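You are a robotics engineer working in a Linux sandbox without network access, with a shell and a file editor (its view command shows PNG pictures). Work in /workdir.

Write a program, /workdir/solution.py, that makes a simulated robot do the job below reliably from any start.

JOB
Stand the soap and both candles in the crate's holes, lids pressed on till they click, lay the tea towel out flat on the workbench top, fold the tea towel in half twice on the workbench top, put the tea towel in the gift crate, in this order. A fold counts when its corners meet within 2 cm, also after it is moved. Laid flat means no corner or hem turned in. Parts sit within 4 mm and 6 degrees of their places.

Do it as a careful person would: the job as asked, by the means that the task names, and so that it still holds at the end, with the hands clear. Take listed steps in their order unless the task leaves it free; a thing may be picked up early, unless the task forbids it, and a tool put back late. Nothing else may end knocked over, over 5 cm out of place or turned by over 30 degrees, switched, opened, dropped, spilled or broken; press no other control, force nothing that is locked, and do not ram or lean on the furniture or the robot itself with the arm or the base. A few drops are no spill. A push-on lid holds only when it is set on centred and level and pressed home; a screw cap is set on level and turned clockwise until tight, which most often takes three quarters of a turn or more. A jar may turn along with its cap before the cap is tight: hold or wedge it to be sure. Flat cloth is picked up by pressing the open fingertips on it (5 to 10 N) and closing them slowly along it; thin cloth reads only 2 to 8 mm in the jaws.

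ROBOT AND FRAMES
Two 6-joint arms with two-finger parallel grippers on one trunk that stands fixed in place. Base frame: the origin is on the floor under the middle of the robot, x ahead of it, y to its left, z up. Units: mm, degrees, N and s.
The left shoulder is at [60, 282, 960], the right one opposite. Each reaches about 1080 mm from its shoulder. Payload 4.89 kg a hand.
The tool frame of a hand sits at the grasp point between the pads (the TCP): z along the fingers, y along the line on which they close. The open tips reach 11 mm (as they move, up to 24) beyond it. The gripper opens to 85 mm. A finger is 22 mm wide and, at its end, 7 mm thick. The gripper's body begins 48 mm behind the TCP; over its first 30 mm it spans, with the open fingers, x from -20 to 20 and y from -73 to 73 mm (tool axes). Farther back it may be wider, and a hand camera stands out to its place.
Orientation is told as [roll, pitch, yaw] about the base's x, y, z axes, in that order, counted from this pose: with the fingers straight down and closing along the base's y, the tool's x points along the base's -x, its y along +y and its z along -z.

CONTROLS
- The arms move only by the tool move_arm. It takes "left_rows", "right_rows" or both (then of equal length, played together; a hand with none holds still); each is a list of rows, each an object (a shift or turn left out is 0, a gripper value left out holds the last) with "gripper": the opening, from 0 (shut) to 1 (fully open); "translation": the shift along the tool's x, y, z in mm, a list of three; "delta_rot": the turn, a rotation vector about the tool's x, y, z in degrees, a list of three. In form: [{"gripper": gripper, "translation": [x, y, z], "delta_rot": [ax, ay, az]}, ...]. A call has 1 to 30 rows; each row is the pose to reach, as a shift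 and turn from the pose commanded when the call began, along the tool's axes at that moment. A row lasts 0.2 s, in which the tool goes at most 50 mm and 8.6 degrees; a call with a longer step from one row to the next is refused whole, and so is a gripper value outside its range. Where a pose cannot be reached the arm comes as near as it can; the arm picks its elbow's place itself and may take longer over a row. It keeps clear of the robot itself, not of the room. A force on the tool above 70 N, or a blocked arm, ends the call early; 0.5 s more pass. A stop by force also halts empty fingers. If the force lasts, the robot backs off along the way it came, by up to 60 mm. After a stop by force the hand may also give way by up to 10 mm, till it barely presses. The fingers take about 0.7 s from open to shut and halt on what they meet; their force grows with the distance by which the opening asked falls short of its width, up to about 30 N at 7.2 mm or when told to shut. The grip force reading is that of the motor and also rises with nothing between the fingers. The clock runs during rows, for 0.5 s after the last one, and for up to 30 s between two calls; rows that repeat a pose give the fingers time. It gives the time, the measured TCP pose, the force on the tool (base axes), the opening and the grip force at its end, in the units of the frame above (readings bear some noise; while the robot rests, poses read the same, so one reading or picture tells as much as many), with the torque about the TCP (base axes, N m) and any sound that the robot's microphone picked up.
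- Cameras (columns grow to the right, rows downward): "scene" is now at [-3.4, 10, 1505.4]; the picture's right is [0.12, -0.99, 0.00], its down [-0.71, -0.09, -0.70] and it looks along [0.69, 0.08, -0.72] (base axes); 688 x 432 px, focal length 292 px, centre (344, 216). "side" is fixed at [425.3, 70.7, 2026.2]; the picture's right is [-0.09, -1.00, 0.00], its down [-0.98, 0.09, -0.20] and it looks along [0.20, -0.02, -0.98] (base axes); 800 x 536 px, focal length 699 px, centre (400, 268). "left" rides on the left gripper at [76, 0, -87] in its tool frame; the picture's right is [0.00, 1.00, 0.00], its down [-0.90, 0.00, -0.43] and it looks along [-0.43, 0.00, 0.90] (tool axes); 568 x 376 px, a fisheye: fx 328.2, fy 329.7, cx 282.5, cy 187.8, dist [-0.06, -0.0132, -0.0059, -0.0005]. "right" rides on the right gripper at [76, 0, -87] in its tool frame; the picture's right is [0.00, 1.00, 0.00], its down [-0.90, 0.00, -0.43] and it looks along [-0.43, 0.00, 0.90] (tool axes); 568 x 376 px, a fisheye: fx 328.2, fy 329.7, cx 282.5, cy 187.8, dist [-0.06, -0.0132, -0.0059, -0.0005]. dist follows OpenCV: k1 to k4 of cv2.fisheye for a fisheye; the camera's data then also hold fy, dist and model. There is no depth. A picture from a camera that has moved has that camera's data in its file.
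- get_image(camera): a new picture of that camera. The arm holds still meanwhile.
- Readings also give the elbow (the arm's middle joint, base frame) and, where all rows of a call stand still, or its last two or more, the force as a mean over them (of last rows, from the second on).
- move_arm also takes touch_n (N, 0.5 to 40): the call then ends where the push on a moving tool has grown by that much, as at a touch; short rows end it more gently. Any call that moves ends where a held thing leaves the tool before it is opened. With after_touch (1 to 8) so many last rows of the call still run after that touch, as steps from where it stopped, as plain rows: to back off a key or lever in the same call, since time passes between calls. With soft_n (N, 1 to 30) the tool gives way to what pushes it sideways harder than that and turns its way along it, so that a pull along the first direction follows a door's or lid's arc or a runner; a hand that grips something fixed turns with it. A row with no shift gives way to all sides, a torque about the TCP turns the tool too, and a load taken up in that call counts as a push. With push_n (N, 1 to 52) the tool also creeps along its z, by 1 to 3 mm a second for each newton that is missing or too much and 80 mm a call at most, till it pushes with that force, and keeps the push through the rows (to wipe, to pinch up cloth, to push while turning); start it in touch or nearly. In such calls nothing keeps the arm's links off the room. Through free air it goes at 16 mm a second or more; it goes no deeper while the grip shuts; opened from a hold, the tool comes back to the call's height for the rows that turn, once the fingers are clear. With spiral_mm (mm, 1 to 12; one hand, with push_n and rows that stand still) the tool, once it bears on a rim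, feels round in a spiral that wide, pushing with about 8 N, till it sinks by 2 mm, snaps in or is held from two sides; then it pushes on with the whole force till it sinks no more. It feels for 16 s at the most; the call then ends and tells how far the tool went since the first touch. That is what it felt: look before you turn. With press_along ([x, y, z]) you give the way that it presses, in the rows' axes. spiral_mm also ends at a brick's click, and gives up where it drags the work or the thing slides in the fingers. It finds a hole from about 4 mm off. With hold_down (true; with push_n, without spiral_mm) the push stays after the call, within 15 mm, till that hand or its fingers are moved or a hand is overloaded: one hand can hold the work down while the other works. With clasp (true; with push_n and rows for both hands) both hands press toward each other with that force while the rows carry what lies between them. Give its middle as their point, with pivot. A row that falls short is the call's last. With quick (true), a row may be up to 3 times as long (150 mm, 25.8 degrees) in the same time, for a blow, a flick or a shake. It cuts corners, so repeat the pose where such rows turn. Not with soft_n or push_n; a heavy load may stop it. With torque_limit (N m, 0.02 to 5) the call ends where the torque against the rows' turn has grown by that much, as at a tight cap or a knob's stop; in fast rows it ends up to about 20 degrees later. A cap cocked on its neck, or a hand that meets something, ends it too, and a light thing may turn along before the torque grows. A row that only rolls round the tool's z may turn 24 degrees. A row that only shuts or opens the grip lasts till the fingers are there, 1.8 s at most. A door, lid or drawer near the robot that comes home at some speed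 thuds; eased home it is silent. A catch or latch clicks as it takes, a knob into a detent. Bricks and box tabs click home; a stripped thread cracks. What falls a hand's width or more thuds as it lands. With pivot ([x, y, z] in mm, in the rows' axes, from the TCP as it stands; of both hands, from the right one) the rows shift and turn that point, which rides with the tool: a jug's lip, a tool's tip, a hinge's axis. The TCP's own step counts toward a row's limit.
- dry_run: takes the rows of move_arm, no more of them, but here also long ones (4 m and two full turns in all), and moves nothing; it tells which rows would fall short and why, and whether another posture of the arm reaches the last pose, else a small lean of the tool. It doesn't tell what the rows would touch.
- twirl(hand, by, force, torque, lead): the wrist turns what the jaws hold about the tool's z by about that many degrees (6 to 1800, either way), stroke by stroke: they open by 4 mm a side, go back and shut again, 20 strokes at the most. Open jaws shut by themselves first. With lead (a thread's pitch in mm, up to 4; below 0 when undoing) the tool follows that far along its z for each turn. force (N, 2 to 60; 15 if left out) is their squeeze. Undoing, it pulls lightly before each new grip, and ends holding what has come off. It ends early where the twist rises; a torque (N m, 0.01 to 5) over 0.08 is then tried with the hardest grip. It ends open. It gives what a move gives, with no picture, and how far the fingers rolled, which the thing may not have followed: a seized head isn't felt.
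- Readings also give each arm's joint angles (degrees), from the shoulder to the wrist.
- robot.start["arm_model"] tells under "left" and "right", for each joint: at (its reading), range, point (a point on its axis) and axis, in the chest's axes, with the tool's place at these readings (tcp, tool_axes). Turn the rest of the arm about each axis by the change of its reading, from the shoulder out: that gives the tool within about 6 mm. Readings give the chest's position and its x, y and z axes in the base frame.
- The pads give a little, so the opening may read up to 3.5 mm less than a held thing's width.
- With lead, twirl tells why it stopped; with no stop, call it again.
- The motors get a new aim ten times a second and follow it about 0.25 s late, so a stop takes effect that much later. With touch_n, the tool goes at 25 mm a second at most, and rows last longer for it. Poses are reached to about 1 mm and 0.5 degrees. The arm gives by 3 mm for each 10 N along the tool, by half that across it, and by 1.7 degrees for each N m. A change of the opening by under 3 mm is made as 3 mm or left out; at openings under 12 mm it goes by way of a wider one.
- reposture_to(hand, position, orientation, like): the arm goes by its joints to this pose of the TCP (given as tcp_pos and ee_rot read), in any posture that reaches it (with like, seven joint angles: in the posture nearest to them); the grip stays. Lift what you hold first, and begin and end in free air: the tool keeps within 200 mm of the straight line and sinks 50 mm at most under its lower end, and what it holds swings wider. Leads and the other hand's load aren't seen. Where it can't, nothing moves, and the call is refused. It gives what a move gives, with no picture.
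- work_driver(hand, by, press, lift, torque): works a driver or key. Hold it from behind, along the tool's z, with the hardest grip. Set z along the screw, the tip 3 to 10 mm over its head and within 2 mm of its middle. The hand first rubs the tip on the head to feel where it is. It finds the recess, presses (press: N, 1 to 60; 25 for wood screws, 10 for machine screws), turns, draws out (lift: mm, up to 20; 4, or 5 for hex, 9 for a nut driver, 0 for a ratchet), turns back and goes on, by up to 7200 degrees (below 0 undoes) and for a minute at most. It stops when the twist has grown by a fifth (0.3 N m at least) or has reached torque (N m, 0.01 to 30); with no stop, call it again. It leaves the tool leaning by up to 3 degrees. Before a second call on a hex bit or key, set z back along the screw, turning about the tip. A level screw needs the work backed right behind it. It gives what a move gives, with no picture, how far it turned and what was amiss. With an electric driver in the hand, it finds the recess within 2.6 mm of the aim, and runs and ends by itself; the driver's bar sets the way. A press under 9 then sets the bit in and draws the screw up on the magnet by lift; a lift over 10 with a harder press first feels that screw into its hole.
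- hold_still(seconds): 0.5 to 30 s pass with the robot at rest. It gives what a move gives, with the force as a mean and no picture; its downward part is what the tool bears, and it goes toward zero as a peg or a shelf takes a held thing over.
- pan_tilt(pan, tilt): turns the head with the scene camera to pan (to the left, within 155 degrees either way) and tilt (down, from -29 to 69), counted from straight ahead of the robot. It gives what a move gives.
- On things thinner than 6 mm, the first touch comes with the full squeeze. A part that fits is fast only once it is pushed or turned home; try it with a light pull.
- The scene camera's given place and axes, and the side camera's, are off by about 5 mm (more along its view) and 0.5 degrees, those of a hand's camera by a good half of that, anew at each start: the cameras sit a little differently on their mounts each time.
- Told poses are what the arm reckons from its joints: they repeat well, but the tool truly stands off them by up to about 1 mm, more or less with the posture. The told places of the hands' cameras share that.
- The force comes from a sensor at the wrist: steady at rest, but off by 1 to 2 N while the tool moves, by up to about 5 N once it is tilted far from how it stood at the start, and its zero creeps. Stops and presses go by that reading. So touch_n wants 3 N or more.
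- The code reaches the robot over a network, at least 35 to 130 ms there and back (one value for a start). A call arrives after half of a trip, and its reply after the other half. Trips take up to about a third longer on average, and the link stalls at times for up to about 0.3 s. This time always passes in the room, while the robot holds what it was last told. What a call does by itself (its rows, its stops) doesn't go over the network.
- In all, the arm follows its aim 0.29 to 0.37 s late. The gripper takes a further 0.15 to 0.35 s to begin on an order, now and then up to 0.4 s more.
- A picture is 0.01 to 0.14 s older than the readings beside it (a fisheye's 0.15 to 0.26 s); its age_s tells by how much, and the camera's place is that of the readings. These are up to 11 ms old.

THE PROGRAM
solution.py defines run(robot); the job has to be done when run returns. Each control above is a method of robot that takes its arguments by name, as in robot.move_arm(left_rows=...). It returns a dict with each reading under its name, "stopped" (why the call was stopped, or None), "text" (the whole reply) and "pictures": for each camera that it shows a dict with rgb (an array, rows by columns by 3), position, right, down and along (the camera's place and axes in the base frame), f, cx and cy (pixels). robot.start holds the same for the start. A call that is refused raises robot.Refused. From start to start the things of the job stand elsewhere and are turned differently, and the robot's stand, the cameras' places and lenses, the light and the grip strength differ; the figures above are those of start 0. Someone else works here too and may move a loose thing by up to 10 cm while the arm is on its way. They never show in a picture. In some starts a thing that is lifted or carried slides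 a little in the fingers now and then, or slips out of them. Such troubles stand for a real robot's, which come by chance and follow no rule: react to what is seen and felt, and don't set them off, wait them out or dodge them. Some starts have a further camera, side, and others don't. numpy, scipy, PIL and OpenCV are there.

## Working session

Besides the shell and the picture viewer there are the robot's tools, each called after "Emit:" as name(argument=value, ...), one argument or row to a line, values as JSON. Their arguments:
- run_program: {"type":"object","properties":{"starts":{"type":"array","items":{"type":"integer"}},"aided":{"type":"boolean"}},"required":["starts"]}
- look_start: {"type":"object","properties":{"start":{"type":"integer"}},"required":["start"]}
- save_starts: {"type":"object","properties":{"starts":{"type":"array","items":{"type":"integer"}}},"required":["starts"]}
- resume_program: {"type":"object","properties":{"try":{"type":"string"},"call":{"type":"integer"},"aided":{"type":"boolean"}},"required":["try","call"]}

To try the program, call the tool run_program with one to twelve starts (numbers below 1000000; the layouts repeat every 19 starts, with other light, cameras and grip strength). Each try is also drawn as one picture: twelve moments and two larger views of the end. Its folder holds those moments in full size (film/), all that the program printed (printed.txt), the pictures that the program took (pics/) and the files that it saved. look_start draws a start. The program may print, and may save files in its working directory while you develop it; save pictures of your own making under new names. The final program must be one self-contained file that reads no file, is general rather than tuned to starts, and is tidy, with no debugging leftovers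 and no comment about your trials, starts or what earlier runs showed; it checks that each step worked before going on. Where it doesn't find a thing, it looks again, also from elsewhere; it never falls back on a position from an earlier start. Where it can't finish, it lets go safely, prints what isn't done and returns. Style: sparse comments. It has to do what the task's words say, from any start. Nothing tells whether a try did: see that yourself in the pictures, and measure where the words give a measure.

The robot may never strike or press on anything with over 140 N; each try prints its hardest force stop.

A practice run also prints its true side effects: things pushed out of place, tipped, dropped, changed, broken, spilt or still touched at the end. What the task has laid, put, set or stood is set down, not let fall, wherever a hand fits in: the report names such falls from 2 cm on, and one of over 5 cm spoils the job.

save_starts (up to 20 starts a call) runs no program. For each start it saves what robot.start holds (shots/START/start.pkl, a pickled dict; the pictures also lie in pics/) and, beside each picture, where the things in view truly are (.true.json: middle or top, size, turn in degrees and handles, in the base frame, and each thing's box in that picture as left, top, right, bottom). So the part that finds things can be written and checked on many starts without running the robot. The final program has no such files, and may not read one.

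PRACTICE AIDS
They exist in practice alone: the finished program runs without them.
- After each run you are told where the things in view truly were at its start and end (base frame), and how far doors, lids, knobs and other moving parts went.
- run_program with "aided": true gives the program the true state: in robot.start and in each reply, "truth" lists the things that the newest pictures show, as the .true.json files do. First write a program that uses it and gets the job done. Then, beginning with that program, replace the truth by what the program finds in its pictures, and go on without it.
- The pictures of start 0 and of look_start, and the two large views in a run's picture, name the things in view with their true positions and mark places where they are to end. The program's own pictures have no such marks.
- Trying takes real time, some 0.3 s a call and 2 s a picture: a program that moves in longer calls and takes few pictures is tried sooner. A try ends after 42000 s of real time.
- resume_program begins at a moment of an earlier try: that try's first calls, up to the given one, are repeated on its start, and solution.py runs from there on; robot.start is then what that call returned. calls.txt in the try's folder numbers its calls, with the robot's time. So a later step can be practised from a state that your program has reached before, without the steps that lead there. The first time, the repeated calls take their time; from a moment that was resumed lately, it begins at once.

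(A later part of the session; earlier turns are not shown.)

```bash
cd /workdir; cat src/f_cloth.py; cat src/z_main.py
```

```text
# ---------------------------------------------------------------- seeing the towel

TOWEL_LONG, TOWEL_SHORT = 478.0, 326.0
STRIPES = (17.5, 31.5)


class Corner:
    """A point of the outline; at a true corner, hem and edge lead along the short and the long side."""

    def __init__(self, tip, inward, hem=None, edge=None, runs=(0.0, 0.0)):
        self.tip, self.inward, self.hem, self.edge = tip, inward, hem, edge
        self.hem_run, self.edge_run = runs
        self.true = hem is not None

    def pinches(self):
        """The ways to pinch it, the better one first: the spot, where the cloth leads from it, and the opening."""
        across = [(self.tip + 38 * self.inward, self.inward, 55.0)]
        return [(self.tip + 18 * self.edge + 31 * self.hem, self.edge, 42.0)] + across if self.true else across


class Cloth:
    """The towel as one picture shows it on the bench."""

    def __init__(self, shot, bench):
        self.extent = (bench.front - 30, bench.right - 20), (bench.back, bench.left - 180), bench.top + 1
        view = self.view = TopView(shot, *self.extent)
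        lean = (shot.origin[0] - view.x) / (shot.origin[2] - view.z)
        past_ledge = view.x + np.maximum(85 * lean, 115 * lean)
        self.seen = (view.seen & (view.x > bench.front + 5) & (view.y > bench.right + 4)
                     & (past_ledge < bench.ledge - 3) & (view.x < bench.back - 35))
        logs = view.logs(0.9)
        r, g, b = np.moveaxis(logs, -1, 0)
        self.light = logs.mean(2)
        self.mask = self.segment(g - b, r - g)
        self.found = self.mask is not None
        self.outline, self.corners = np.zeros((0, 2)), []
        if not self.found:
            return
        self.red = (r - g) - np.median((r - g)[self.mask])
        self.area = float((self.mask & self.seen).sum())
        self.points = view.place(np.argwhere(self.mask)[::7])
        self.middle = self.points.mean(0)
        contour = max(cv2.findContours(self.mask.astype(np.uint8), cv2.RETR_EXTERNAL, cv2.CHAIN_APPROX_NONE)[0],
                      key=len)[:, 0, ::-1]
        self.trace(view.place(contour))
        self.corners = self.find_corners()

    def segment(self, yellow, red):
        """The towel is less yellow than the wood. The hands' cameras know it by its red print, the head's by its size."""
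        if self.seen.sum() < 3000:
            return None
        lit = opened(self.seen & (self.light > np.median(self.light[self.seen]) - 0.9), 1)
        smooth = cv2.medianBlur(yellow, 5)
        ink = cv2.morphologyEx(np.where(lit, red - yellow, np.float32(9)), cv2.MORPH_TOPHAT, disc(12))
        printed = opened(~grown(~lit, 2) & (ink > 0.2), 1)
        if self.view.shot.hand is None:
            printed |= opened(lit & (smooth < np.percentile(smooth[lit], 8)), 4)
        if printed.sum() < 100:
            return None
        beside = lit & grown(printed, 4)
        tan = smooth - local_mean(smooth, beside, 40)
        pale = opened(lit & (tan < 0.025), 2)
        seeds = 1 * ndimage.binary_propagation(pale & beside, mask=pale) + 2 * opened(lit & (tan > 0.17), 1)
        relief = np.where(lit, 60 + 400 * tan.clip(-0.1, 0.4), 255).astype(np.uint8)
        mask = lit & (cv2.watershed(np.dstack([relief] * 3), np.where(lit, seeds, 3).astype(np.int32)) == 1)
        for _ in range(2):
            core, wood = opened(mask, 3), lit & ~grown(opened(mask, 2), 4)
            if not core.any() or not wood.any():
                return None
            mask = lit & (yellow < 0.5 * (local_mean(yellow, core, 20) + local_mean(yellow, wood, 14)))
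        mask = opened(closed(mask | printed, 2), 1)
        labels, _ = ndimage.label(mask | closed(opened(mask, 3), 24) & ~self.seen)
        mask = ndimage.binary_fill_holes(labels == np.argmax(np.bincount(labels[printed])))
        return mask if mask.sum() > 1500 else None

    def trace(self, contour):
        """Keeps the outline with a point every millimetre, and which of it is really seen."""
        smooth = ndimage.gaussian_filter1d(contour, 1.0, axis=0, mode="wrap")
        loop = np.vstack([smooth, smooth[:1]])
        run = np.concatenate([[0], np.cumsum(np.linalg.norm(np.diff(loop, axis=0), axis=1))])
        self.outline = np.column_stack([np.interp(np.arange(0, run[-1], 1.0), run, loop[:, k]) for k in (0, 1)])
        self.real = self.view.sample(grown(~self.seen, 2), self.outline) < 0.5

    def print_middle(self):
        return self.view.place(np.argwhere(self.mask & (self.red > 0.5 * self.red[self.mask].max())).mean(0))

    def covers(self, xy):
        return self.view.sample(self.mask, xy) > 0.5

    def along(self, i, first, last):
        return (i + np.arange(first, last, 1 if last > first else -1)) % len(self.outline)

    def straight_run(self, i, way):
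        """How far the outline goes on from its point i without a kink or bend."""
        path = self.outline[self.along(i, way * 6, way * min(640, len(self.outline) // 2))]
        if len(path) < 40:
            return 0.0
        steps = path[24:] - path[:-24]
        course = np.unwrap(np.arctan2(steps[:, 1], steps[:, 0]))
        kink = np.concatenate([np.zeros(min(16, len(course))), abs(course[16:] - course[:-16])])
        bad = (abs(course - np.median(course[:40])) > 0.5) | (kink > 0.33)
        return dist(self.outline[i], path[(np.argmax(bad) if bad.any() else len(course) - 1) + 16])

    def stripe_score(self, tip, hem, edge):
        across = normal(hem) * np.sign(normal(hem) @ edge)
        offsets = np.arange(0, 46.0)
        skew = edge / max(edge @ across, 0.5)
        grid = tip + offsets[:, None, None] * skew + np.arange(5, 26.0, 2)[None, :, None] * hem
        profile = self.view.sample(np.where(self.mask, self.red, 0), grid).mean(1)
        best = 0.0
        for shift in np.arange(-4, 4.1, 1.0):
            for scale in (0.85, 1.0, 1.12):
                first, second, between, rim = np.interp(
                    shift + scale * np.array([*STRIPES, np.mean(STRIPES), 8.0]), offsets, profile)
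                best = max(best, min(first, second) - max(between, rim))
        return best

    def find_corners(self):
        p = self.outline
        if len(p) < 150:
            return []
        a, b = np.roll(p, 20, 0) - p, np.roll(p, -20, 0) - p
        angle = np.degrees(abs(np.arctan2(a[:, 0] * b[:, 1] - a[:, 1] * b[:, 0], (a * b).sum(1))))
        angle[~self.covers(p + 0.3 * (a + b))] = 180
        corners = []
        for i in np.flatnonzero((angle < 125) & (angle == ndimage.minimum_filter1d(angle, 41, mode="wrap"))):
            if not self.real[self.along(i, -26, 26)].all():
                continue
            sides = []
            for way in (1, -1):
                run = self.straight_run(i, way)
                middle, d = fit_line(p[self.along(i, way * 6, way * int(np.clip(run - 15, 28, 60)))])
                sides.append((middle, d * np.sign(d @ (middle - p[i])), run))
            (m1, d1, run1), (m2, d2, run2) = sides
            corner = Corner(p[i], unit(d1 + d2))
            if abs(d1 @ d2) < 0.45 and dist(crossing(m1, d1, m2, d2), p[i]) < 8:
                tip = crossing(m1, d1, m2, d2)
                one, two = self.stripe_score(tip, d1, d2), self.stripe_score(tip, d2, d1)
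                if max(one, two) > 0.08:
                    corner = (Corner(tip, unit(d1 + d2), d1, d2, (run1, run2)) if one > two
                              else Corner(tip, unit(d1 + d2), d2, d1, (run2, run1)))
            corners.append(corner)
        return corners

    def end_toward(self, way, within=15):
        """The corner, or else the point of the outline, that lies farthest in a direction."""
        tip = self.outline[np.argmax(np.where(self.real, self.outline @ way, -1e9))]
        return self.corner_near(tip, within)

    def corner_near(self, xy, within):
        """The nearest true corner, or else the nearest point of the outline."""
        near = [c for c in self.corners if c.true and dist(c.tip, xy) < within]
        tip = self.outline[np.argmin(np.linalg.norm(self.outline - xy, axis=1))]
        return min(near, key=lambda c: dist(c.tip, xy), default=self.rim_at(tip))

    def rim_at(self, tip):
        return Corner(tip, unit((self.points[np.linalg.norm(self.points - tip, axis=1) < 55] - tip).sum(0)))

    def edges_in(self, shot):
        """For the points of the outline that a later picture shows, whether there is still an edge."""
        view = TopView(shot, *self.extent)
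        logs = view.logs(1.5)
        out = normal((np.roll(self.outline, 5, 0) - np.roll(self.outline, -5, 0)).T).T
        out *= 1 if self.covers(self.outline - out).mean() > 0.5 else -1
        pairs = np.array([self.outline - out, self.outline + out])
        lit = view.seen & (logs[..., 1] > np.median(logs[..., 1][view.seen]) - 0.9)
        inside, outside = view.sample(logs[..., 1] - logs[..., 2], pairs)
        return (outside > inside + 0.07)[self.real & (view.sample(lit, pairs) > 0.99).all(0) & (pairs[1, :, 0] > view.low[0] + 33)]

    def reaches_back(self, x, y, width):
        """Whether its back edge runs level and beyond x, wherever it is seen over that width about y."""
        rows = abs(self.view.x[:, 0] - x - 7) < 45
        clear = self.seen & (self.light > np.median(self.light[self.mask]) - 1.0)
        beyond = self.mask[rows][:, clear[rows].all(0) & (abs(self.view.y[0] - y) < width / 2)].sum(0) - 38
        LOG("open", len(beyond), np.percentile(beyond, [3, 97]) if len(beyond) else 0)
        return len(beyond) > 150 and max(0, np.percentile(beyond, 97) - 35) <= np.percentile(beyond, 3)

    def tips(self, y):
        """Where it reaches farthest to the front, on either side of y."""
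        rim = self.outline[self.real]
        return {hand: rim[np.argmin(rim[:, 0] + 1000 * (SIDE[hand] * (rim[:, 1] - y) < 50))] for hand in HANDS}

    def upper_tip(self, tips):
        """Of two overlapping halves, the upper one's edge runs on past their notch as a faint dark line."""
        right, left = tips["right"], tips["left"]
        rim = self.outline[(self.outline[:, 1] >= right[1]) & (self.outline[:, 1] <= left[1])
                           & (self.outline[:, 0] < max(right[0], left[0]) + 120)]
        notch = max(rim, key=lambda p: (p - right) @ normal(right - left), default=right)
        dark = cv2.morphologyEx(self.view.logs(1.0)[..., 0], cv2.MORPH_BLACKHAT, disc(5)).clip(0, 0.06)
        dark[grown(self.red > 0.1, 2) | grown(~(self.mask & self.seen), 4)] = 0

        def score(tip):
            ways = [heading(bearing(notch - tip) + turn) for turn in range(-14, 15, 2)]
            lines = [notch + off * normal(way) + np.arange(10, 150, 2)[:, None] * way for way in ways for off in range(-8, 9, 2)]
            return self.view.sample(dark, lines).mean(1).max() - 1e-4 * tip[0]

        return max(HANDS, key=lambda hand: score(tips[hand]))


class Frame:
    """The four straight sides that fit a cloth's outline; corners run front right, back right, back left, front left."""

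    SIZES = (((317, 339), (469, 491)), ((324, 335), (235, 248)), ((158, 176), (235, 251)))

    def __init__(self, cloth):
        self.cloth = cloth
        seen = cloth.outline[cloth.real if cloth.real.sum() > 100 else slice(None)]
        corners = cv2.boxPoints(cv2.minAreaRect(cloth.outline.astype(np.float32))).astype(float)
        corners = np.array(sorted(corners, key=lambda c: bearing(c - corners.mean(0))))
        for reach in (22, 9, 4):
            lines = []
            for a, b in zip(corners, np.roll(corners, -1, 0)):
                way = unit(b - a)
                near = seen[(abs((seen - a) @ normal(way)) < reach) & (abs((seen - (a + b) / 2) @ way) < dist(a, b) / 2 - 12)]
                lines.append(fit_line(near) if len(near) > 0.3 * dist(a, b) + 2 else (a, way))
            corners = np.array([crossing(*lines[k - 1], *lines[k]) for k in range(4)])
        self.corners = corners
        self.sides = np.linalg.norm(np.roll(corners, -1, 0) - corners, axis=1)
        self.skew = abs(dist(corners[0], corners[2]) - dist(corners[1], corners[3]))
        polygon = corners.astype(np.float32)
        self.stray = max(abs(cv2.pointPolygonTest(polygon, (float(x), float(y)), True)) for x, y in seen[::2])
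        self.blunt = max(np.linalg.norm(seen - corner, axis=1).min() for corner in corners)

    def middle(self, side):
        """The middle of the right, back, left or front side."""
        return (self.corners[side] + self.corners[(side + 1) % 4]) / 2

    def yaw(self):
        """Which way it runs from right to left, going by its sides."""
        return bearing(self.middle(1) - self.middle(3)) + 90

    def shows(self, folds, slack=0.0):
        """Whether this is the towel folded that often, with no hem or corner turned in or standing out."""
        LOG("frame", self.corners[0] - [self.cloth.view.low[0] + 30, self.cloth.view.low[1] + 20], self.sides, "skew", self.skew, "stray", self.stray, "blunt", self.blunt)
        least, most = np.tile(np.transpose(self.SIZES[folds]), 2)
        return ((least - slack < self.sides).all() and (self.sides < most + slack).all()
                and max(self.stray, self.blunt, self.skew / 2.5) < 7.5 + slack)


def hanging_end(shot, bench, grip):
    """The lowest point of the towel that hangs from a grip, seen against the wardrobe and the bench."""
    x, z = np.meshgrid(grip[0] + np.arange(-140, 140, 2.0), np.arange(bench.top + 6, grip[2] - 150, 2.0))
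    points = np.dstack([x, np.full_like(x, grip[1]), z])
    uv = shot.pixels(points).astype(np.float32)
    ray = points - shot.origin
    reach = np.minimum((bench.right - 25 - grip[1]) / ray[..., 1], (bench.top - z) / np.minimum(ray[..., 2], -1e-6))
    behind = x + reach * ray[..., 0]
    seen = ((cv2.remap(shot.clear().astype(np.uint8), uv, None, cv2.INTER_NEAREST) > 0)
            & (behind > bench.front) & (behind < bench.ledge))
    _, g, b = np.moveaxis(np.log(cv2.blur(cv2.remap(shot.rgb, uv, None, cv2.INTER_LINEAR), (3, 3)) + 6.0), -1, 0)
    if seen.sum() < 3000:
        return None
    white, wood = np.percentile((g - b)[seen], [1.5, 70])
    labels, count = ndimage.label(opened(seen & (g - b < white + 0.45 * (wood - white)), 1))
    if not count or wood - white < 0.12:
        return None
    towel = points[labels == 1 + np.argmax(np.bincount(labels.ravel())[1:])]
    return towel[np.argmin(towel[:, 2])]


# ---------------------------------------------------------------- the job

class Job:
    STEPS = ["lay the towel out flat", "fold the towel once", "fold the towel again", "put the towel in the crate"]

    def __init__(self, arms):
        self.arms, self.packer = arms, Packer(arms)
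        self.spreader = self.folder = self.home = None
        self.done = 0

    def put_down(self):
        for hands in filter(None, (self.spreader, self.folder)):
            hands.put_down(*hands.held)

    def fold_towel(self):
        """Takes the steps in turn, each from a look that shows the last one done."""
        folder, self.done = self.folder, 0
        self.packer.park("right")
        self.packer.look_at_crate()
        self.packer.make_room(640)
        LOG("STATE", keep(self.arms, self.packer, home=[*self.home.xy.round(1).tolist(), round(float(self.home.yaw), 1)]))
        frame = self.spreader.spread()
        for folds, step in enumerate((folder.fold_once, folder.fold_again, folder.put_in_crate)):
            self.done = folds + 1
            for last in (False, False, True):
                try:
                    step(frame)
                    break
                except Trouble:
                    if last:
                        raise
                    self.put_down()
                    frame = folder.folded(folds)
            if folds < 2:
                frame = folder.folded(folds + 1)

    def do(self):
        packer = self.packer
        packer.find_room()
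        packer.pack()
        packer.look_at_crate()
        self.home = packer.crate
        self.spreader, self.folder = Spreader(self.arms, packer), Folder(self.arms, packer)
        for _ in range(8):
            try:
                self.fold_towel()
            except Trouble:
                self.put_down()
            cloth = self.folder.seen_in_crate()
            if cloth and self.done == 3 and self.folder.is_packed(cloth):
                self.done = 4
                return
            if self.arms.state["t"] > TIME_LIMIT:
                raise Trouble("the time is up")
            self.folder.slack += 0.7
            if cloth:
                self.folder.take_out(cloth)

    def tidy_up(self):
        self.put_down()
        if self.home:
            self.packer.park("right")
            self.packer.slide_crate(self.home, 10)
        if self.arms.bench:
            self.packer.park("left")


def run(robot):
    job = Job(Arms(robot))
    for step in (job.do, job.tidy_up):
        try:
            step()
        except Trouble as trouble:
            print("Stopped:", trouble)
    for item in job.packer.undone() + job.STEPS[job.done:]:
        print("Not done:", item)
```

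```bash
cd /workdir; cat src/h_fold.py; cat src/c_camera.py
```

```text
# ---------------------------------------------------------------- folding the towel

class Line:
    """A line across the cloth, its ends named by the hands that take them; the cloth trails toward body."""

    def __init__(self, right, left, side=1):
        self.ends = {"right": np.asarray(right, float), "left": np.asarray(left, float)}
        self.middle, self.length = (self.ends["right"] + self.ends["left"]) / 2, dist(right, left)
        self.way, self.side = unit(self.ends["left"] - self.ends["right"]), side
        self.body, self.yaw = -side * normal(self.way), bearing(self.way)

    def moved(self, middle, yaw):
        half = self.length / 2 * heading(yaw)
        return Line(np.asarray(middle) - half, np.asarray(middle) + half, self.side)


@dataclasses.dataclass
class Drape:
    """How the cloth is taken at a line, and how it hangs and is laid down."""
    width: float
    depth: float
    aside: float
    stored: float
    tilts: tuple
    free: float = 0.0
    floor: float = 0.0
    drag: float = 0.0
    skim: float = 0.0
    clear: float = 25.0


FIRST_FOLD = Drape(48, depth=3, aside=20, stored=24, tilts=(35, 25, 15, 0), free=TOWEL_LONG / 2 - 24, drag=90, skim=110)
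SECOND_FOLD = Drape(FULL_GAP, depth=28, aside=26, stored=32, tilts=(0, -10, -20))
INTO_CRATE = Drape(FULL_GAP, depth=34, aside=26, stored=35, tilts=(24, 12, 0), free=135, floor=6, drag=14, skim=45, clear=70)


class Move:
    """Both hands on the ends of a line, each pinch closing across it, from there to a goal."""

    def __init__(self, drape, line, goal, dips, turns):
        self.drape, self.line, self.goal, self.dips, self.turns = drape, line, goal, dips, turns
        self.descent = None

    def poses(self, line, depth, z, tilt=0.0, gap=0.0, dips=None):
        """The poses with the fingertips that far toward the cloth's side, and tilted to point at it."""
        poses = {}
        for hand, dip, turn in zip(HANDS, dips or self.dips, self.turns):
            inward = -SIDE[hand] * line.way
            r = (turned(at(normal(line.body), 0), -tilt) @ turned(at(normal(inward), 0), dip)
                 @ tool(bearing(inward) + turn))
            xy = line.ends[hand] + self.drape.aside * inward + depth * line.body
            poses[hand] = tips_on(at(xy, BENCH_TOP + z), r, gap), r, gap
        return poses

    def taking(self):
        """From above the line down to the pinch."""
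        return [self.poses(self.line, self.drape.depth, z, 0.0, self.drape.width) for z in (60, 16, -2)]

    def lifting(self):
        return [self.poses(self.line, self.drape.depth, z) for z in (30, self.drape.free + self.drape.clear)]

    def trailing(self, first_tilt, last_tilt, dips):
        """From hanging free, by a flat glide that sweeps the hems back, down to the crease on the goal."""
        d = self.drape
        run, low = d.free + d.drag, d.free + 8 - 0.28 * d.skim
        rest = run - d.skim
        return [self.poses(self.goal, d.stored + ahead, d.floor + z, first_tilt + k * (last_tilt - first_tilt), 0.0, dips)
                for ahead, z, k in ((run, d.free + d.clear - d.floor, 0), (run, d.free + 8, 0), (rest, low, 0.3),
                                    (0.44 * rest, 0.52 * low, 0.7), (0.11 * rest, 0.16 * low + 8, 1), (0, 10, 1))]

    def plan(self, arms):
        """Finds the descent with the most tilt at its end; gives that tilt, or None if the arms have no room."""
        def fit(steps):
            return all(arms.clearance(step) > 10 for step in steps)

        d, taking, end = self.drape, self.taking(), self.poses(self.goal, 0, 0)
        if not fit(taking) or any(abs(arms.swing_and_spin(hand, *taking[-1][hand][:2], *end[hand][:2])[1]) > 150
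                                  for hand in HANDS):
            return None
        near = [(self.dips[0] + a, self.dips[1] + b) for a, b in ((0, 0), (10, 0), (0, 10), (-10, 0), (0, -10))]
        for last, dips in itertools.product(d.tilts, near):
            if fit([self.poses(self.goal, d.stored - out, d.floor + z, last, 0.0, dips) for out, z in ((0, 8), (26, 40))]):
                for first in (0, 12, 24, 36):
                    self.descent = self.trailing(first, last, dips)
                    if fit(self.descent):
                        self.info = first, last, dips
                        return last
        return None


class EdgeMove(Move):
    """The same for an edge that stands out over the bench's front, taken with one finger under all its layers."""

    SLANT, UPRIGHT = 35, -20

    def under(self, depth, z, gap):
        """The poses with the lower fingertips that far in from the edge."""
        run, rise = gap / 2 * heading(self.SLANT)
        return self.poses(self.line, depth + run, z + rise, self.SLANT, gap)

    def taking(self):
        """Round the edge and up under it; then the fingers near each other and stand it up."""
        depth = self.drape.depth
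        return ([self.under(*step, FULL_GAP) for step in ((-14, 40), (-14, -depth - 4), (depth, -depth - 4), (depth, 3))]
                + [self.under(depth, 3, gap) for gap in np.linspace(FULL_GAP, 20, 10)[1:]]
                + [self.poses(self.line, depth + 8, 12, self.UPRIGHT, 20.0)])

    def lifting(self):
        return [self.poses(self.line, depth, z) for depth, z in ((47, 32), (115, 165), (135, 210))]


class OverMove(EdgeMove):
    """Takes that edge over to the opposite one, on a path that leaves the lower half where it lies."""

    def lifting(self):
        return [self.poses(self.line, 45, 26)]

    def trailing(self, first_tilt, last_tilt, dips):
        stored, middle = self.drape.stored, dist(self.line.middle, self.goal.middle) / 2
        return [self.poses(self.goal, depth, z, last_tilt - k * first_tilt, 0.0, dips) for depth, z, k in (
            (middle, middle - 45, 1), (stored + 70, 75, 0.6), (stored + 20, 30, 0), (stored, 10, 0))]


class Folder(ClothHands):
    """Folds the flat towel twice, and lays it in the crate."""

    DIPS = sorted(itertools.product(range(-30, 31, 10), repeat=2), key=lambda dips: math.hypot(*dips))
    slack = 0.0

    def choose(self, drape, ways, kind=Move):
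        """Of several lines with their goals, the move with the hands most nearly upright: its cost, and the move."""
        best = (np.inf, None)
        for dips, (k, (line, goal)) in itertools.product(self.DIPS, enumerate(ways)):
            for turns in itertools.product((0, 180), repeat=2):
                cost, move = 2 * k + math.hypot(*dips), kind(drape, line, goal, dips, turns)
                tilt = move.plan(self.arms) if cost < best[0] else None
                if tilt is not None:
                    best = min(best, (cost + 1.2 * (drape.tilts[0] - tilt), move), key=lambda option: option[0])
        return best

    def check_place(self, cloth, hands=HANDS):
        """Makes sure by the hands' cameras that the towel still lies where it was seen."""
        edges = np.concatenate([cloth.edges_in(self.arms.shot(hand)) for hand in hands])
        LOG("edges", len(edges), round(float(edges.mean()), 2))
        if edges.sum() < 0.7 * len(edges):
            raise Trouble("the towel is not where it was")

    def approach(self, move, cloth):
        """Brings the hands over the line; gives the steps from there to the pinch."""
        if move is None:
            raise Trouble("there is no room to move the towel")
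        LOG("line", round(move.line.yaw), move.turns, move.dips, move.info)
        for hand in HANDS:
            self.packer.park(hand)
        first, *rest = move.taking()
        self.arms.travel(first, settle=3)
        self.check_place(cloth)
        return rest

    def hang_up(self, move):
        self.held = dict.fromkeys(HANDS, 0)
        TW(self.arms, "pinch", "right")
        self.check_holds()
        self.carry(move.lifting() + move.descent[:1], 18, settle=8)
        TW(self.arms, "hung", "right")
        LOG([self.arms.gap(hand) for hand in HANDS])

    def lay_down(self, move):
        """Brings the held line down on its goal, and sweeps the fingers off it."""
        arms = self.arms
        self.carry(move.descent[1:], 14, free_end=False, settle=2)
        TW(arms, "down", "right")
        arms.fingers({hand: [14.0, 26.0, 26.0] for hand in HANDS})
        self.held.clear()
        self.carry([{hand: (arms.pos(hand) + at(-out * move.goal.body, up), arms.rot(hand)) for hand in HANDS}
                    for out, up in (((26, 8), (30, 70)) if move.drape.floor else ((30, 16), (40, 70)))], 8)

    def move_edge(self, move, cloth):
        steps = self.approach(move, cloth)
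        self.arms.move(*steps[:2], step=5, settle=1, touch_n=8)
        self.arms.move(*steps[2:], step=5, swing=5, settle=2)
        TW(self.arms, "stood", "right")
        self.arms.fingers({hand: [14.0, 8.0, 0.0, 0.0] for hand in HANDS})
        self.hang_up(move)
        self.lay_down(move)

    def handy_y(self):
        """Where along the bench both hands get at the folded towel best."""
        return max(self.bench.right + 330, min(self.left_end() - 190, -110))

    def draw_to_edge(self, frame, drape):
        """Slides the towel till its front edge stands out over the bench's; gives that edge, the back one and the towel."""
        line, deep = Line(frame.corners[0], frame.corners[3]), frame.sides[[0, 2]].mean()
        edge = line.moved([self.bench.front - drape.depth - 6, max(line.middle[1], self.handy_y())], 90)
        for _ in range(3):
            inside = max(58, self.bench.front + 22 - line.middle[0])
            self.wipe({hand: [each.ends[hand] - 25 * SIDE[hand] * each.way + inside * each.body for each in (line, edge)]
                       for hand in HANDS})
            frame = Frame(self.survey(("right", 0.55 * deep, edge.middle[1] - self.bench.right, 280 + 0.6 * deep)))
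            back = Line(frame.corners[1], frame.corners[2])
            line = line.moved(back.middle - deep * back.body, line.yaw + wrap(frame.yaw() - line.yaw))
            LOG("edge", line.middle - edge.middle, line.yaw, back.length - edge.length)
            if abs(back.length - edge.length) > 14 or dist(line.middle, edge.middle) > 110:
                break
            if abs(line.middle[0] - edge.middle[0]) < 6 and abs(line.yaw - 90) < 3:
                return edge.moved([edge.middle[0], line.middle[1]], 90), edge.moved(back.middle, back.yaw), frame.cloth
        raise Trouble("the towel did not slide to the edge")

    def fold_once(self, frame):
        """Pinches both ends of the middle line at once, and trails the hanging halves down."""
        lines = {0: Line(frame.middle(3), frame.middle(1)), 180: Line(frame.middle(1), frame.middle(3), -1)}
        move = self.choose(FIRST_FOLD, [(line, line.moved([self.bench.front + 178, self.bench.right + y], yaw))
                                        for y in (500, 460, 420) for yaw, line in lines.items()])[1]
        self.arms.move(self.approach(move, frame.cloth)[0], step=15)
        self.gather(HANDS, 10)
        self.hang_up(move)
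        self.lay_down(move)

    def fold_again(self, frame):
        """Takes both layers by the front edge, and lays that on the back edge."""
        edge, back, cloth = self.draw_to_edge(frame, SECOND_FOLD)
        self.move_edge(self.choose(SECOND_FOLD, [(edge, Line(*back.ends.values(), -1))], OverMove)[1], cloth)

    def folded(self, times):
        """The towel's frame, if it is seen to be folded that often with its corners together."""
        frame = Frame(self.survey(*[("right", 170, 370, 420)] * (times == 2)))
        if not frame.shows(times, self.slack):
            raise Trouble("the towel does not lie as it should")
        return frame

    def turn_round(self, frame):
        """Spins the folded towel by half a turn under the open fingertips."""
        arms, bench, yaw = self.arms, self.bench, frame.yaw() - 90
        shares = (0, *np.linspace(0, 1, 5), 1)
        spots = [frame.corners.mean(0), *[(bench.front + 165, self.handy_y())] * 5, (bench.front + 125, self.handy_y())]
        for start, way in itertools.product((0, 180, 90, -90), (1, -1)):
            path = [{"right": (tips_on(at(xy, bench.top + 8), r, FULL_GAP), r)} for xy, share in zip(spots, shares)
                    for r in [tool(yaw + start + share * (180 * way - yaw))]]
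            spins = [arm_posture("right", *step["right"])[2] for step in path]
            if min(map(arms.clearance, path)) > 10 and abs(np.diff(spins)).max() < 90:
                break
        else:
            raise Trouble("there is no room to turn the towel")
        p, r = path[0]["right"]
        arms.travel({"right": (p + 70 * UP, r, FULL_GAP)}, settle=3)
        self.check_place(frame.cloth, ["right"])
        arms.move(path[0], step=15)
        arms.press("right", 8, 5)
        rows = arms.plan([{"right": (at(step["right"][0], arms.pos("right")[2]), step["right"][1])} for step in path[1:]], 6, 4)
        arms.play(rows + rows[-1:] * 2, push_n=8)
        arms.rise("right", 45, 15)

    def way_into(self, line, crate):
        """The towel's line with its goal in a crate, which is taken to stand there from now on."""
        self.packer.crate, room = crate, crate.compartment()
        self.bench.loose = crate.walls() + self.packer.packed()
        yaw = line.yaw + wrap(room.yaw - line.yaw, 180)
        return [(line, line.moved(room.xy + 78 * heading(yaw + 90), yaw))]

    def put_in_crate(self, frame):
        """Takes the folded towel by its open edge, with the four corners in one hand, and lays it in the compartment."""
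        packer = self.packer
        if frame.cloth.print_middle()[1] < frame.cloth.middle[1]:
            self.turn_round(frame)
            frame = self.folded(2)
        crate, (edge, _, cloth) = packer.crate, self.draw_to_edge(frame, INTO_CRATE)
        spare = crate.rim()[0][:, 1].min() - edge.ends["left"][1] - 50
        spots = (Crate(crate.xy - [0, by], crate.yaw) for by in (0, 50, 100, 150) if by < spare)
        spot = next((spot for spot in spots if self.choose(INTO_CRATE, self.way_into(edge, spot), EdgeMove)[0] < 32), crate)
        LOG("bring", spot.xy - crate.xy)
        packer.crate = crate
        packer.park("right")
        packer.slide_crate(spot, 20)
        self.move_edge(self.choose(INTO_CRATE, self.way_into(edge, packer.crate), EdgeMove)[1], cloth)

    def seen_in_crate(self):
        """The towel, if it is seen in or about the compartment."""
        packer = self.packer
        packer.park("right")
        packer.look_at_crate()
        room = packer.crate.compartment()
        shot = self.arms.look("left", at(room.xy, Crate.FLOOR), 360, gap=0.0)
        TW(self.arms, "packed", "left")
        cloth = shot and Cloth(packer.without_packed(shot, *packer.filled), Bench(self.bench.front, room.xy[1] - 200, Crate.FLOOR + 6))
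        return cloth if cloth and cloth.found and (room.beside(cloth.points) < 0).mean() > 0.2 else None

    def is_packed(self, cloth):
        return Frame(cloth).shows(2, self.slack + 4) and self.packer.crate.compartment().beside(cloth.outline).max() < 8

    def take_out(self, cloth):
        """Lifts the towel out of the crate and puts it on the bench."""
        arms, bench, room = self.arms, self.bench, self.packer.crate.compartment()
        spot = min(cloth.points[ndimage.binary_erosion(cloth.mask, iterations=12)[cloth.mask][::7]], key=lambda xy: dist(xy, room.xy))
        if not self.take("left", Corner(spot - [0, 38], heading(90)), 90):
            raise Trouble("there is no room to take the towel out of the crate")
        self.carry([{"left": self.holding("left", at(xy, bench.top + z), 90, 0)} for xy, z in (
            ([bench.front + 170, spot[1]], 200), ([bench.front + 170, spot[1]], 470), ([bench.front + 170, bench.right + 400], 470))])
        self.put_down("left")

# ---------------------------------------------------------------- pictures

class Shot:
    """A picture with its camera, and what of the robot stands in its way."""

    def __init__(self, data, poses=None, gaps=None, hand=None, mount=None):
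        self.rgb = np.ascontiguousarray(data["rgb"][..., :3])
        self.origin = np.array(data["position"], float)
        self.axes = np.column_stack([unit(data[k]) for k in ("right", "down", "along")])
        self.focal = np.array([data["f"], data.get("fy", data["f"])], float)
        self.centre = np.array([data["cx"], data["cy"]], float)
        self.lens = np.array(data["dist"], float) if data.get("model") == "fisheye" else None
        self.poses, self.gaps, self.hand = poses or {}, gaps or {}, hand
        self.told = self.origin, self.axes
        self._clear = self._layers = None
        if mount is not None:
            self.remount(mount)

    def remount(self, mount):
        """Corrects the camera's place by a shift (mm) and a turn (degrees) in its own axes."""
        origin, axes = self.told
        self.origin = origin + axes @ mount[:3]
        self.axes = axes @ Rotation.from_rotvec(mount[3:], degrees=True).as_matrix()

    def bent(self, angle):
        a2 = angle ** 2
        return 1 + a2 * (self.lens[0] + a2 * (self.lens[1] + a2 * (self.lens[2] + a2 * self.lens[3])))

    def pixels(self, points):
        d = (np.asarray(points, float) - self.origin) @ self.axes
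        if self.lens is None:
            scale = 1 / np.maximum(d[..., 2], 1e-3)
        else:
            off = np.hypot(d[..., 0], d[..., 1]) + 1e-9
            angle = np.arctan2(off, d[..., 2])
            held = np.minimum(angle, 1.25)
            scale = (held * self.bent(held) + angle - held) / off
        return self.centre + self.focal * d[..., :2] * scale[..., None]

    def rays(self, pixels):
        q = (np.asarray(pixels, float) - self.centre) / self.focal
        if self.lens is None:
            d = np.concatenate([q, np.ones_like(q[..., :1])], -1)
        else:
            off = np.linalg.norm(q, axis=-1, keepdims=True) + 1e-9
            angle = off
            for _ in range(8):
                angle = np.minimum(off / self.bent(angle), 1.3)
            d = np.concatenate([q / off * np.sin(angle), np.cos(angle)], -1)
        return d / np.linalg.norm(d, axis=-1, keepdims=True) @ self.axes.T

    def on_level(self, pixels, z):
        d = self.rays(pixels)
        return self.origin + d * ((z - self.origin[2]) / np.minimum(d[..., 2:], -1e-6))

    def layers(self):
        """Brightness, and how far each pixel leans from the wood's colour to that of each kind of part."""
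        if self._layers is None:
            r, g, b = np.moveaxis(np.log(cv2.GaussianBlur(self.rgb.astype(np.float32), (0, 0), 0.7) + 8), -1, 0)
            wood = self.clear() & (g > np.median(g)) & (g - b > np.percentile(g - b, 50))
            red, yellow = (v - np.median(v[wood]) for v in (r - g, g - b))
            off_wood = red - yellow * np.where(yellow > 0, 0.85, 0.55)
            lit = g > np.median(g[wood]) - 2.0
            self._layers = {"light": (r + g) / 2,
                            "candle": np.clip(-off_wood / 0.17, 0, 1) * (lit & (yellow < 0.3)),
                            "soap": np.clip(-yellow / 0.5, 0, 1) * lit,
                            "lid": np.clip(off_wood / 0.12, 0, 1) * (lit & ~grown(yellow < -0.33, 3))}
        return self._layers

    def hide(self, points):
        outline = cv2.convexHull(np.clip(self.pixels(points), -4000, 4000).astype(np.int32))
        self._clear = self.clear() & (cv2.fillConvexPoly(np.zeros(self.rgb.shape[:2], np.uint8), outline, 1) == 0)

    def clear(self):
        """Mask of the pixels that the robot does not hide."""
        if self._clear is not None:
            return self._clear
        h, w = self.rgb.shape[:2]
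        hidden = np.zeros((h, w), np.uint8)
        for hand, (p, r) in self.poses.items():
            if hand == self.hand:
                continue
            balls = np.column_stack(arm_posture(hand, p, r)[:2])
            reach = self.gaps[hand] / 2 + 5
            tips = [[*(p + s * reach * r[:, 1] + t * r[:, 2]), 14] for s in (-1, 1) for t in (-35, -20, -5, 10)]
            for *c, radius in np.vstack([balls, tips]):
                away = c - self.origin
                if away @ self.axes[:, 2] < 0.2 * np.linalg.norm(away):
                    continue
                u = unit(np.cross(away, [0.6, 0.0, 0.8]))
                t = np.linspace(0, 2 * np.pi, 16)[:, None]
                ring = c + 1.12 * radius * (np.cos(t) * u + np.sin(t) * np.cross(unit(away), u))
                cv2.fillConvexPoly(hidden, np.clip(self.pixels(ring), -4000, 4000).astype(np.int32), 1)
        if self.hand:
            p, r = self.poses[self.hand]
            gap = self.gaps[self.hand]
            grid = np.dstack(np.meshgrid(np.arange(w), np.arange(h)))
            d, o = self.rays(grid) @ r, (self.origin - p) @ r
            for x in (13.0, 0.0, -13.0):
                t = (x - o[0]) / np.minimum(d[..., 0], -1e-6)
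                y, back = abs(o[1] + t * d[..., 1]), tip_reach(gap) + 4 - (o[2] + t * d[..., 2])
                outer = gap / 2 + 12 + np.clip(back - 28, 0, 22) * 0.9
                hidden[(back > 0) & (y < outer) & ((y > gap / 2 - 3.5) | (back > 62))] = 1
            hidden[d @ r.T @ self.axes[:, 2] < 0.52] = 1
        self._clear = hidden == 0
        return self._clear


class TopView:
    """A picture redrawn from straight above on the level z; rows run along x, columns along y."""

    def __init__(self, shot, low, high, z, step=1.0):
        self.shot, self.low, self.z, self.step = shot, np.array(low, float), z, step
        self.x, self.y = np.meshgrid(np.arange(low[0], high[0], step), np.arange(low[1], high[1], step),
                                     indexing="ij")
        uv = shot.pixels(np.dstack([self.x, self.y, np.full_like(self.x, z)])).astype(np.float32)
        self.rgb = cv2.remap(shot.rgb, uv, None, cv2.INTER_CUBIC).astype(np.float32)
        self.seen = cv2.remap(shot.clear().astype(np.uint8) * 255, uv, None, cv2.INTER_LINEAR) > 250

    def place(self, cells):
        return self.low + self.step * np.asarray(cells, float)

    def sample(self, layer, xy):
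        cells = (np.asarray(xy, float) - self.low) / self.step
        return ndimage.map_coordinates(np.asarray(layer, np.float32), np.moveaxis(cells, -1, 0), order=1)

    def logs(self, blur):
        return np.log(cv2.GaussianBlur(self.rgb, (0, 0), blur / self.step).clip(0) + 6)


def disc(radius):
    return cv2.getStructuringElement(cv2.MORPH_ELLIPSE, (2 * radius + 1, 2 * radius + 1))


def opened(mask, radius):
    return cv2.morphologyEx(mask.astype(np.uint8), cv2.MORPH_OPEN, disc(radius)) > 0


def closed(mask, radius):
    return cv2.morphologyEx(mask.astype(np.uint8), cv2.MORPH_CLOSE, disc(radius)) > 0


def grown(mask, radius):
    return cv2.dilate(mask.astype(np.uint8), disc(radius)) > 0


def local_mean(values, where, sigma):
    """Mean of the values at the nearest places that count."""
    size = values.shape[::-1]
    small = [cv2.resize(a.astype(np.float32), None, fx=0.25, fy=0.25, interpolation=cv2.INTER_AREA)
             for a in (values * where, where)]
    total, weight = (cv2.GaussianBlur(a, (0, 0), sigma / 4) + 0.01 * cv2.GaussianBlur(a, (0, 0), sigma)
                     + 1e-5 * a.mean() for a in small)
    return cv2.resize(total / np.maximum(weight, 1e-12), size)


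def fit_line(points):
    middle = points.mean(0)
    return middle, np.linalg.svd(points - middle, full_matrices=False)[2][0]


def crossing(p, d, q, e):
    return p + d * (normal(e) @ (q - p)) / (normal(e) @ d)
```

```bash
cd /workdir; cat dev/folds.py; python3 dev/folds.py 052 | cut -c1-200 | head -120
```

```text
import sys,re,glob,ast,numpy as np,itertools
def cs(l): return np.array(ast.literal_eval(l[l.index('[['):l.index(']]')+2]),float)
for d in sorted(glob.glob('/workdir/runs/%s_start*'%sys.argv[1])):
    L=open(d+'/log.txt').read().splitlines(); on=False; last=None; fr=''
    for i,l in enumerate(L):
        w=l.split(' ',3)
        if ' TW survey' in l or ' TW packed' in l: last=l
        if w[2]=='frame':
            fr=re.sub(r'\.\d','',w[3][w[3].index(']')+2:]).replace(', ',',').replace('skew ','').replace('stray ','').replace('blunt ','')
            if on:
                c=cs(last); p=lambda a,b:(c[a]-c[b])[:2].astype(int).tolist()
                print('    ',last.split()[1],str([p(0,1),p(3,2),p(0,3)]).replace(' ',''),'top',last.split()[-1],fr)
        if w[2]=='line' and not on:
            on=True; c=cs(last); print(d[-2:],w[0],'flat',[int(np.linalg.norm(c[a,:2]-c[b,:2])) for a,b in((0,1),(1,2),(2,3),(3,0))],fr,w[3].replace(' ',''))
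        if on and w[2] in('TROUBLE','edge'): print('      ',w[1],w[2],w[3][:60])
        if w[2]=='STATE': on=False
19 1634 flat [474, 319, 468, 324] [327,479,328,474] 3 3 4 180(0,180)(-20,20)(36,35,(-30,20))
     c711 [[7,0],[7,1],[322,-2]] top 12.0 [334,240,327,238] 0 3 5
       c720 edge [-2.4, -1.3] 88.4 0.7
     c740 [[4,1],[6,2],[0,-7]] top 16.0 [169,239,164,241] 0 2 3
     c752 [[-5,-1],[-5,-2],[-1,7]] top 15.0 [164,240,166,240] 2 1 2
       c761 edge [-1.1, -1.2] 88.8 1.0
     c788 [[-160,135],[-9,-15],[23,15]] top 33.0 [153,244,146,222] 0 15 5
20 425 flat [468, 326, 474, 324] [326,478,327,474] 0 3 5 0(180,0)(10,-10)(36,35,(20,-10))
     c214 [[2,-4],[1,0],[-324,0]] top 10.0 [326,239,328,240] 2 3 5
       c223 edge [0.8, -0.5] 89.6 -1.6
     c243 [[6,-2],[1,-2],[27,14]] top 22.0 [179,244,159,240] 2 11 15
       c243 TROUBLE the towel does not lie as it should
20 782 flat [474, 324, 474, 327] [326,478,327,477] 3 3 5 1(180,0)(10,-10)(36,35,(20,-10))
     c364 [[-2,0],[-3,4],[327,0]] top 13.0 [329,238,328,242] 0 2 4
       c373 edge [0.7, 0.9] 90.3 -3.7
     c393 [[-2,0],[-6,10],[-3,4]] top 23.0 [163,253,177,242] 8 19 21
       c393 TROUBLE the towel does not lie as it should
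20 1193 flat [474, 324, 470, 324] [327,479,327,475] 0 4 6 0(180,0)(10,-10)(36,35,(20,-10))
     c531 [[-1,4],[2,4],[323,-18]] top 17.0 [327,238,329,233] 0 3 7
       c531 TROUBLE the towel does not lie as it should
20 1454 flat [474, 326, 466, 324] [326,477,327,473] 9 3 5 -1(180,0)(10,-10)(36,35,(20,-10))
     c641 [[-6,6],[-1,16],[321,-16]] top 17.0 [328,238,330,239] 1 2 4
       c650 edge [0.5, 2.3] 90.1 -0.9
     c670 [[-5,4],[-2,4],[-14,-12]] top 23.0 [164,245,164,247] 0 8 9
       c670 TROUBLE the towel does not lie as it should
20 1924 flat [470, 325, 474, 327] [325,479,326,470] 9 2 3 -1(180,0)(10,-10)(24,35,(20,-10))
     c828 [[-10,-2],[-9,2],[-326,-6]] top 15.0 [335,239,329,237] 0 3 4
       c837 edge [2.0, -3.1] 90.6 1.5
     c857 [[-11,-2],[-5,0],[0,10]] top 19.0 [174,245,163,241] 1 6 8
     c869 [[12,0],[4,0],[0,-10]] top 18.0 [163,239,173,244] 3 6 8
       c878 edge [0.5, 0.9] 88.2 -3.9
     c913 [[12,4],[7,-2],[0,-2]] top 20.0 [160,238,174,234] 8 6 7
22 1122 flat [470, 326, 476, 322] [327,481,324,477] 7 1 2 0(180,0)(10,-10)(36,35,(20,-10))
     c515 [[-2,0],[-6,0],[-324,-2]] top 11.0 [333,239,328,240] 0 4 3
       c524 edge [2.4, -2.7] 90.4 -0.8
     c544 [[16,0],[-4,0],[24,4]] top 24.0 [175,237,169,244] 5 9 11
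       c544 TROUBLE the towel does not lie as it should
23 634 flat [472, 318, 470, 326] [324,483,327,474] 10 4 3 -178(0,180)(-10,10)(24,35,(-10,20))
     c313 [[14,0],[8,6],[326,-2]] top 20.0 [337,242,331,240] 2 4 6
       c313 TROUBLE the towel does not lie as it should
24 1754 flat [472, 318, 468, 320] [324,477,318,477] 12 6 7 179(0,180)(-10,10)(36,35,(-10,20))
     c763 [[16,-4],[18,-6],[321,4]] top 18.0 [343,234,324,241] 0 9 11
       c763 TROUBLE the towel does not lie as it should
26 424 flat [476, 324, 471, 327] [328,481,330,475] 6 2 3 1(180,0)(10,0)(36,35,(20,0))
     c214 [[2,0],[0,-2],[328,1]] top 6.0 [331,239,330,240] 4 2 2
       c223 edge [-0.3, -2.9] 89.0 -1.9
     c244 [[2,1],[8,-4],[-3,0]] top 15.0 [169,238,166,244] 0 2 3
     c256 [[-3,-1],[-8,4],[3,1]] top 15.0 [166,241,168,240] 2 1 2
       c265 edge [-0.6, -1.1] 88.6 2.9
       c273 TROUBLE the towel is not where it was
     c277 [[-2,-1],[-4,4],[8,0]] top 15.0 [118,242,121,239] 1 1 13
       c277 TROUBLE the towel does not lie as it should
27 1588 flat [469, 326, 476, 324] [327,482,330,476] 4 3 4 -179(0,180)(-10,10)(36,35,(-10,20))
     c700 [[-6,-1],[-20,3],[-310,-6]] top 19.0 [333,240,330,241] 4 8 12
       c700 TROUBLE the towel does not lie as it should
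27 1944 flat [474, 324, 470, 326] [327,482,328,478] 4 3 5 -179(0,180)(-10,10)(36,35,(-10,20))
     c853 [[14,-2],[12,-11],[324,-6]] top 12.0 [335,239,333,238] 4 6 8
       c862 edge [1.5, -5.2] 89.8 -0.1
     c882 [[16,-1],[-8,-5],[-10,-24]] top 22.0 [170,255,164,246] 14 17 19
       c882 TROUBLE the towel does not lie as it should
28 437 flat [472, 322, 474, 326] [329,480,328,479] 1 3 4 0(180,0)(10,-10)(36,35,(20,-10))
     c215 [[20,-14],[2,-4],[328,2]] top 10.0 [331,240,329,240] 0 3 4
       c224 edge [1.5, -2.7] 90.3 -0.4
     c244 [[20,-16],[12,-2],[-10,-6]] top 19.0 [170,240,164,244] 0 5 6
     c256 [[-18,16],[-10,4],[10,4]] top 19.0 [165,242,173,240] 5 5 6
       c265 edge [-1.0, -0.8] 87.7 5.4
       c273 TROUBLE the towel is not where it was
     c277 [[-14,16],[-8,2],[12,4]] top 19.0 [106,245,112,238] 4 1 2
       c277 TROUBLE the towel does not lie as it should
28 1363 flat [470, 322, 476, 324] [328,481,328,478] 5 3 4 179(0,180)(-10,10)(36,35,(-10,20))
       c594 TROUBLE stopped in row 4 (left hand): the held thing left the tool; 
     c604 [[4,434],[6,404],[-324,26]] top 40.0 [324,422,320,447] 12 30 8
       c604 TROUBLE the towel does not lie as it should
28 1555 flat [474, 324, 472, 328] [327,481,330,479] 1 2 3 0(180,0)(10,-10)(36,35,(20,-10))
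       c687 TROUBLE stopped in row 5 (right hand): the held thing left the tool;
     c697 [[26,394],[24,420],[326,-28]] top 34.0 [324,410,329,431] 5 47 5
       c697 TROUBLE the towel does not lie as it should
28 1760 flat [468, 324, 476, 326] [328,481,329,476] 0 2 4 0(180,0)(10,-10)(36,35,(20,-10))
     c789 [[-4,4],[-4,0],[-326,4]] top 15.0 [327,239,332,241] 4 6 5
       c798 edge [3.6, -2.2] 90.4 -1.9
     c818 [[-10,2],[-4,2],[6,12]] top 23.0 [170,243,161,244] 9 9 11
       c818 TROUBLE the towel does not lie as it should
28 2133 flat [476, 322, 472, 324] [327,483,329,478] 0 4 4 1(180,0)(10,-10)(36,35,(20,-10))
     c949 [[10,4],[8,-2],[326,6]] top 11.0 [333,238,328,235] 1 5 5
       c958 edge [3.8, -7.4] 90.5 3.2
     c978 [[4,0],[22,2],[-14,-20]] top 22.0 [168,252,163,243] 9 12 16
       c978 TROUBLE the towel does not lie as it should
       c984 TROUBLE the time is up
29 480 flat [469, 326, 473, 322] [329,480,329,476] 0 5 7 0(180,0)(10,0)(36,35,(20,0))
     c239 [[-2,-2],[-6,-2],[-322,-1]] top 11.0 [331,240,328,241] 2 4 4
       c248 edge [1.3, -1.8] 90.1 -0.4
     c269 [[14,4],[-2,2],[-50,6]] top 42.0 [160,237,162,243] 3 3 3
     c281 [[-14,-2],[2,-3],[50,-7]] top 38.0 [165,238,160,235] 4 3 4
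       c290 edge [-0.9, -3.0] 89.9 8.4
       c298 TROUBLE the towel is not where it was
     c302 [[-12,-2],[0,-3],[46,-2]] top 22.0 [107,244,104,234] 4 2 4
       c302 TROUBLE the towel does not lie as it should
```

```bash
cd /workdir; cat dev/hangs.py; python3 dev/hangs.py 052 | cut -c1-170 | head -80; cat dev/pm.py; ls dev; ls runs | tail -15; nproc
```

```text
import sys,re,glob,ast,numpy as np
def cs(l): return np.array(ast.literal_eval(l[l.index('[['):l.index(']]')+2]),float)
for d in sorted(glob.glob('/workdir/runs/%s_start*'%sys.argv[1])):
    L=open(d+'/log.txt').read().splitlines(); out=[]
    for i,l in enumerate(L):
        if ' TW hang' in l:
            c=cs(l); g=np.array([175,330,570]); e=L[i+1].split(' ',3)[3]
            ez=ast.literal_eval(e)[2] if e!='None' and L[i+1].split()[2]=='end' else -1
            k=np.argmin(c[:,2]); s='%s g%.0f low%.0f/%.0f'%(l.split()[1],np.linalg.norm(c-g,axis=1).min(),c[k,2],ez)
            for m in L[i+2:i+9]:
                if ' TW trail' in m: t=cs(m)
                if m.split()[2]=='take':
                    p=ast.literal_eval(m[m.index('['):m.index(']')+1]); s+=' %s%.0f%s'%(m.split()[3][0].upper(),np.linalg.norm(t[k,:2]-p),'t' if 'True' in m else ''); break
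            out.append(s)
    print(d[-2:],' | '.join(out))
19 c114 g35 low52/64 L43t | c216 g80 low91/90 L70t | c319 g15 low138/148 R14t | c340 g31 low58/56 L22t | c437 g13 low30/6 L124t | c538 g27 low124/124 R37t | c559 g34 low9
20 c123 g48 low56/98 L1t | c270 g23 low37/18 L31t | c417 g238 low316/320 R68t | c440 g25 low65/64 L2t | c556 g28 low43/6 L1t | c693 g111 low398/284 R150t | c714 g167 low3
21 c117 g25 low44/60 L59t | c217 g60 low55/34 L2t | c312 g48 low72/46 L4 | c423 g35 low186/164 R24 | c444 g40 low51/46 L1t | c651 g22 low33/54 L84t | c864 g21 low34/28 L9
22 c115 g33 low67/90 L64t | c327 g22 low32/28 L18t | c425 g23 low45/26 L1t | c567 g114 low419/296 R196 | c588 g201 low344/328 R98t | c609 g97 low420/324 R118t | c641 g52 
23 c125 g36 low62/50 L34t | c221 g13 low36/8 L3t | c337 g181 low221/220 R15t | c358 g29 low37/28 L34t | c452 g23 low32/6 L1t | c682 g102 low104/90 L11t | c783 g27 low75/8
24 c120 g34 low124/134 R53t | c145 g23 low62/120 R34 | c166 g44 low86/58 L105t | c262 g110 low99/80 L197t | c361 g41 low122/138 R25t | c386 g16 low86/28 L1t | c472 g9 low
25 c125 g26 low157/166 R129t | c148 g30 low63/40 L2t | c240 g19 low96/52 L7t | c341 g19 low42/6 L56 | c554 g16 low55/6 L14t | c770 g26 low40/6 L5t | c853 g21 low52/60 L3t
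26 c113 g35 low45/66 L65t | c303 g116 low81/58 L74t | c406 g26 low70/60 L46t | c507 g43 low155/160 R6t | c541 g116 low124/116 R8 | c562 g46 low152/104 L5t | c660 g25 low6
27 c117 g34 low95/106 L1t | c214 g19 low72/56 L119t | c319 g20 low55/62 L5 | c420 g35 low57/54 L58t | c505 g15 low39/50 L7 | c724 g187 low213/214 R3t | c747 g20 low30/36 
28 c117 g38 low51/84 L46t | c301 g113 low78/58 L63t | c402 g118 low77/52 L71t | c436 g20 low265/266 R10 | c457 g39 low54/44 L4t | c841 g112 low65/48 L7t
29 c100 g10 low63/46 L2t | c326 g117 low95/58 L69t | c422 g56 low152/98 L8t | c571 g23 low37/32 L93t | c658 g23 low51/68 L13t | c853 g24 low37/36 L59t
30 c128 g120 low102/58 L59t | c250 g54 low108/94 L20t | c302 g15 low43/66 L2t | c390 g57 low118/130 R30t | c413 g41 low93/42 L1t | c509 g27 low37/6 L5t | c549 g92 low106/
import sys,glob,cv2,numpy as np,re
# pm.py cols width run:c,c ...
cols,w=int(sys.argv[1]),int(sys.argv[2]); ims=[]
for a in sys.argv[3:]:
    r,ks=a.split(':')
    for k in ks.split(','):
        f=sorted(glob.glob('/workdir/runs/%s/v*.jpg'%r),key=lambda x:abs(int(re.findall(r'/v(\d+)_',x)[0])-int(k)))[0]
        ims.append(cv2.putText(cv2.resize(cv2.imread(f),(w,w*2//3),interpolation=cv2.INTER_AREA),r[-2:]+' '+f.split('/')[-1][1:-4],(5,20),0,0.6,(0,255,0),2))
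while len(ims)%cols: ims.append(ims[0]*0)
cv2.imwrite('/workdir/viz/m.png',np.vstack([np.hstack(ims[i:i+cols]) for i in range(0,len(ims),cols)]))
base0.py
cam.py
cl.py
cr1.py
cr2.py
crop.py
crops.py
dry.py
ends.py
exp_common.py
f0.py
f1.py
f2.py
fake.py
flap.py
folds.py
full.sh
h_fold_048.py
h_fold_049.py
halves.py
hangs.py
hem.py
hpics.py
k1.py
kin.py
lays.py
lg.sh
lib.py
mk.sh
mont.py
par.sh
pm.py
raw.py
room.py
sc.py
sc2.py
sc3.py
sc4.py
sc5.py
seg.py
segcmp.py
show.py
sub.py
t1.py
t2.py
t3.py
t4.py
t5.py
truth.py
tv.py
tv2.py
vs.sh
w1.py
zoom.py
049_start14
050_start14
051_start14
052_start19
052_start20
052_start21
052_start22
052_start23
052_start24
052_start25
052_start26
052_start27
052_start28
052_start29
052_start30
2
```

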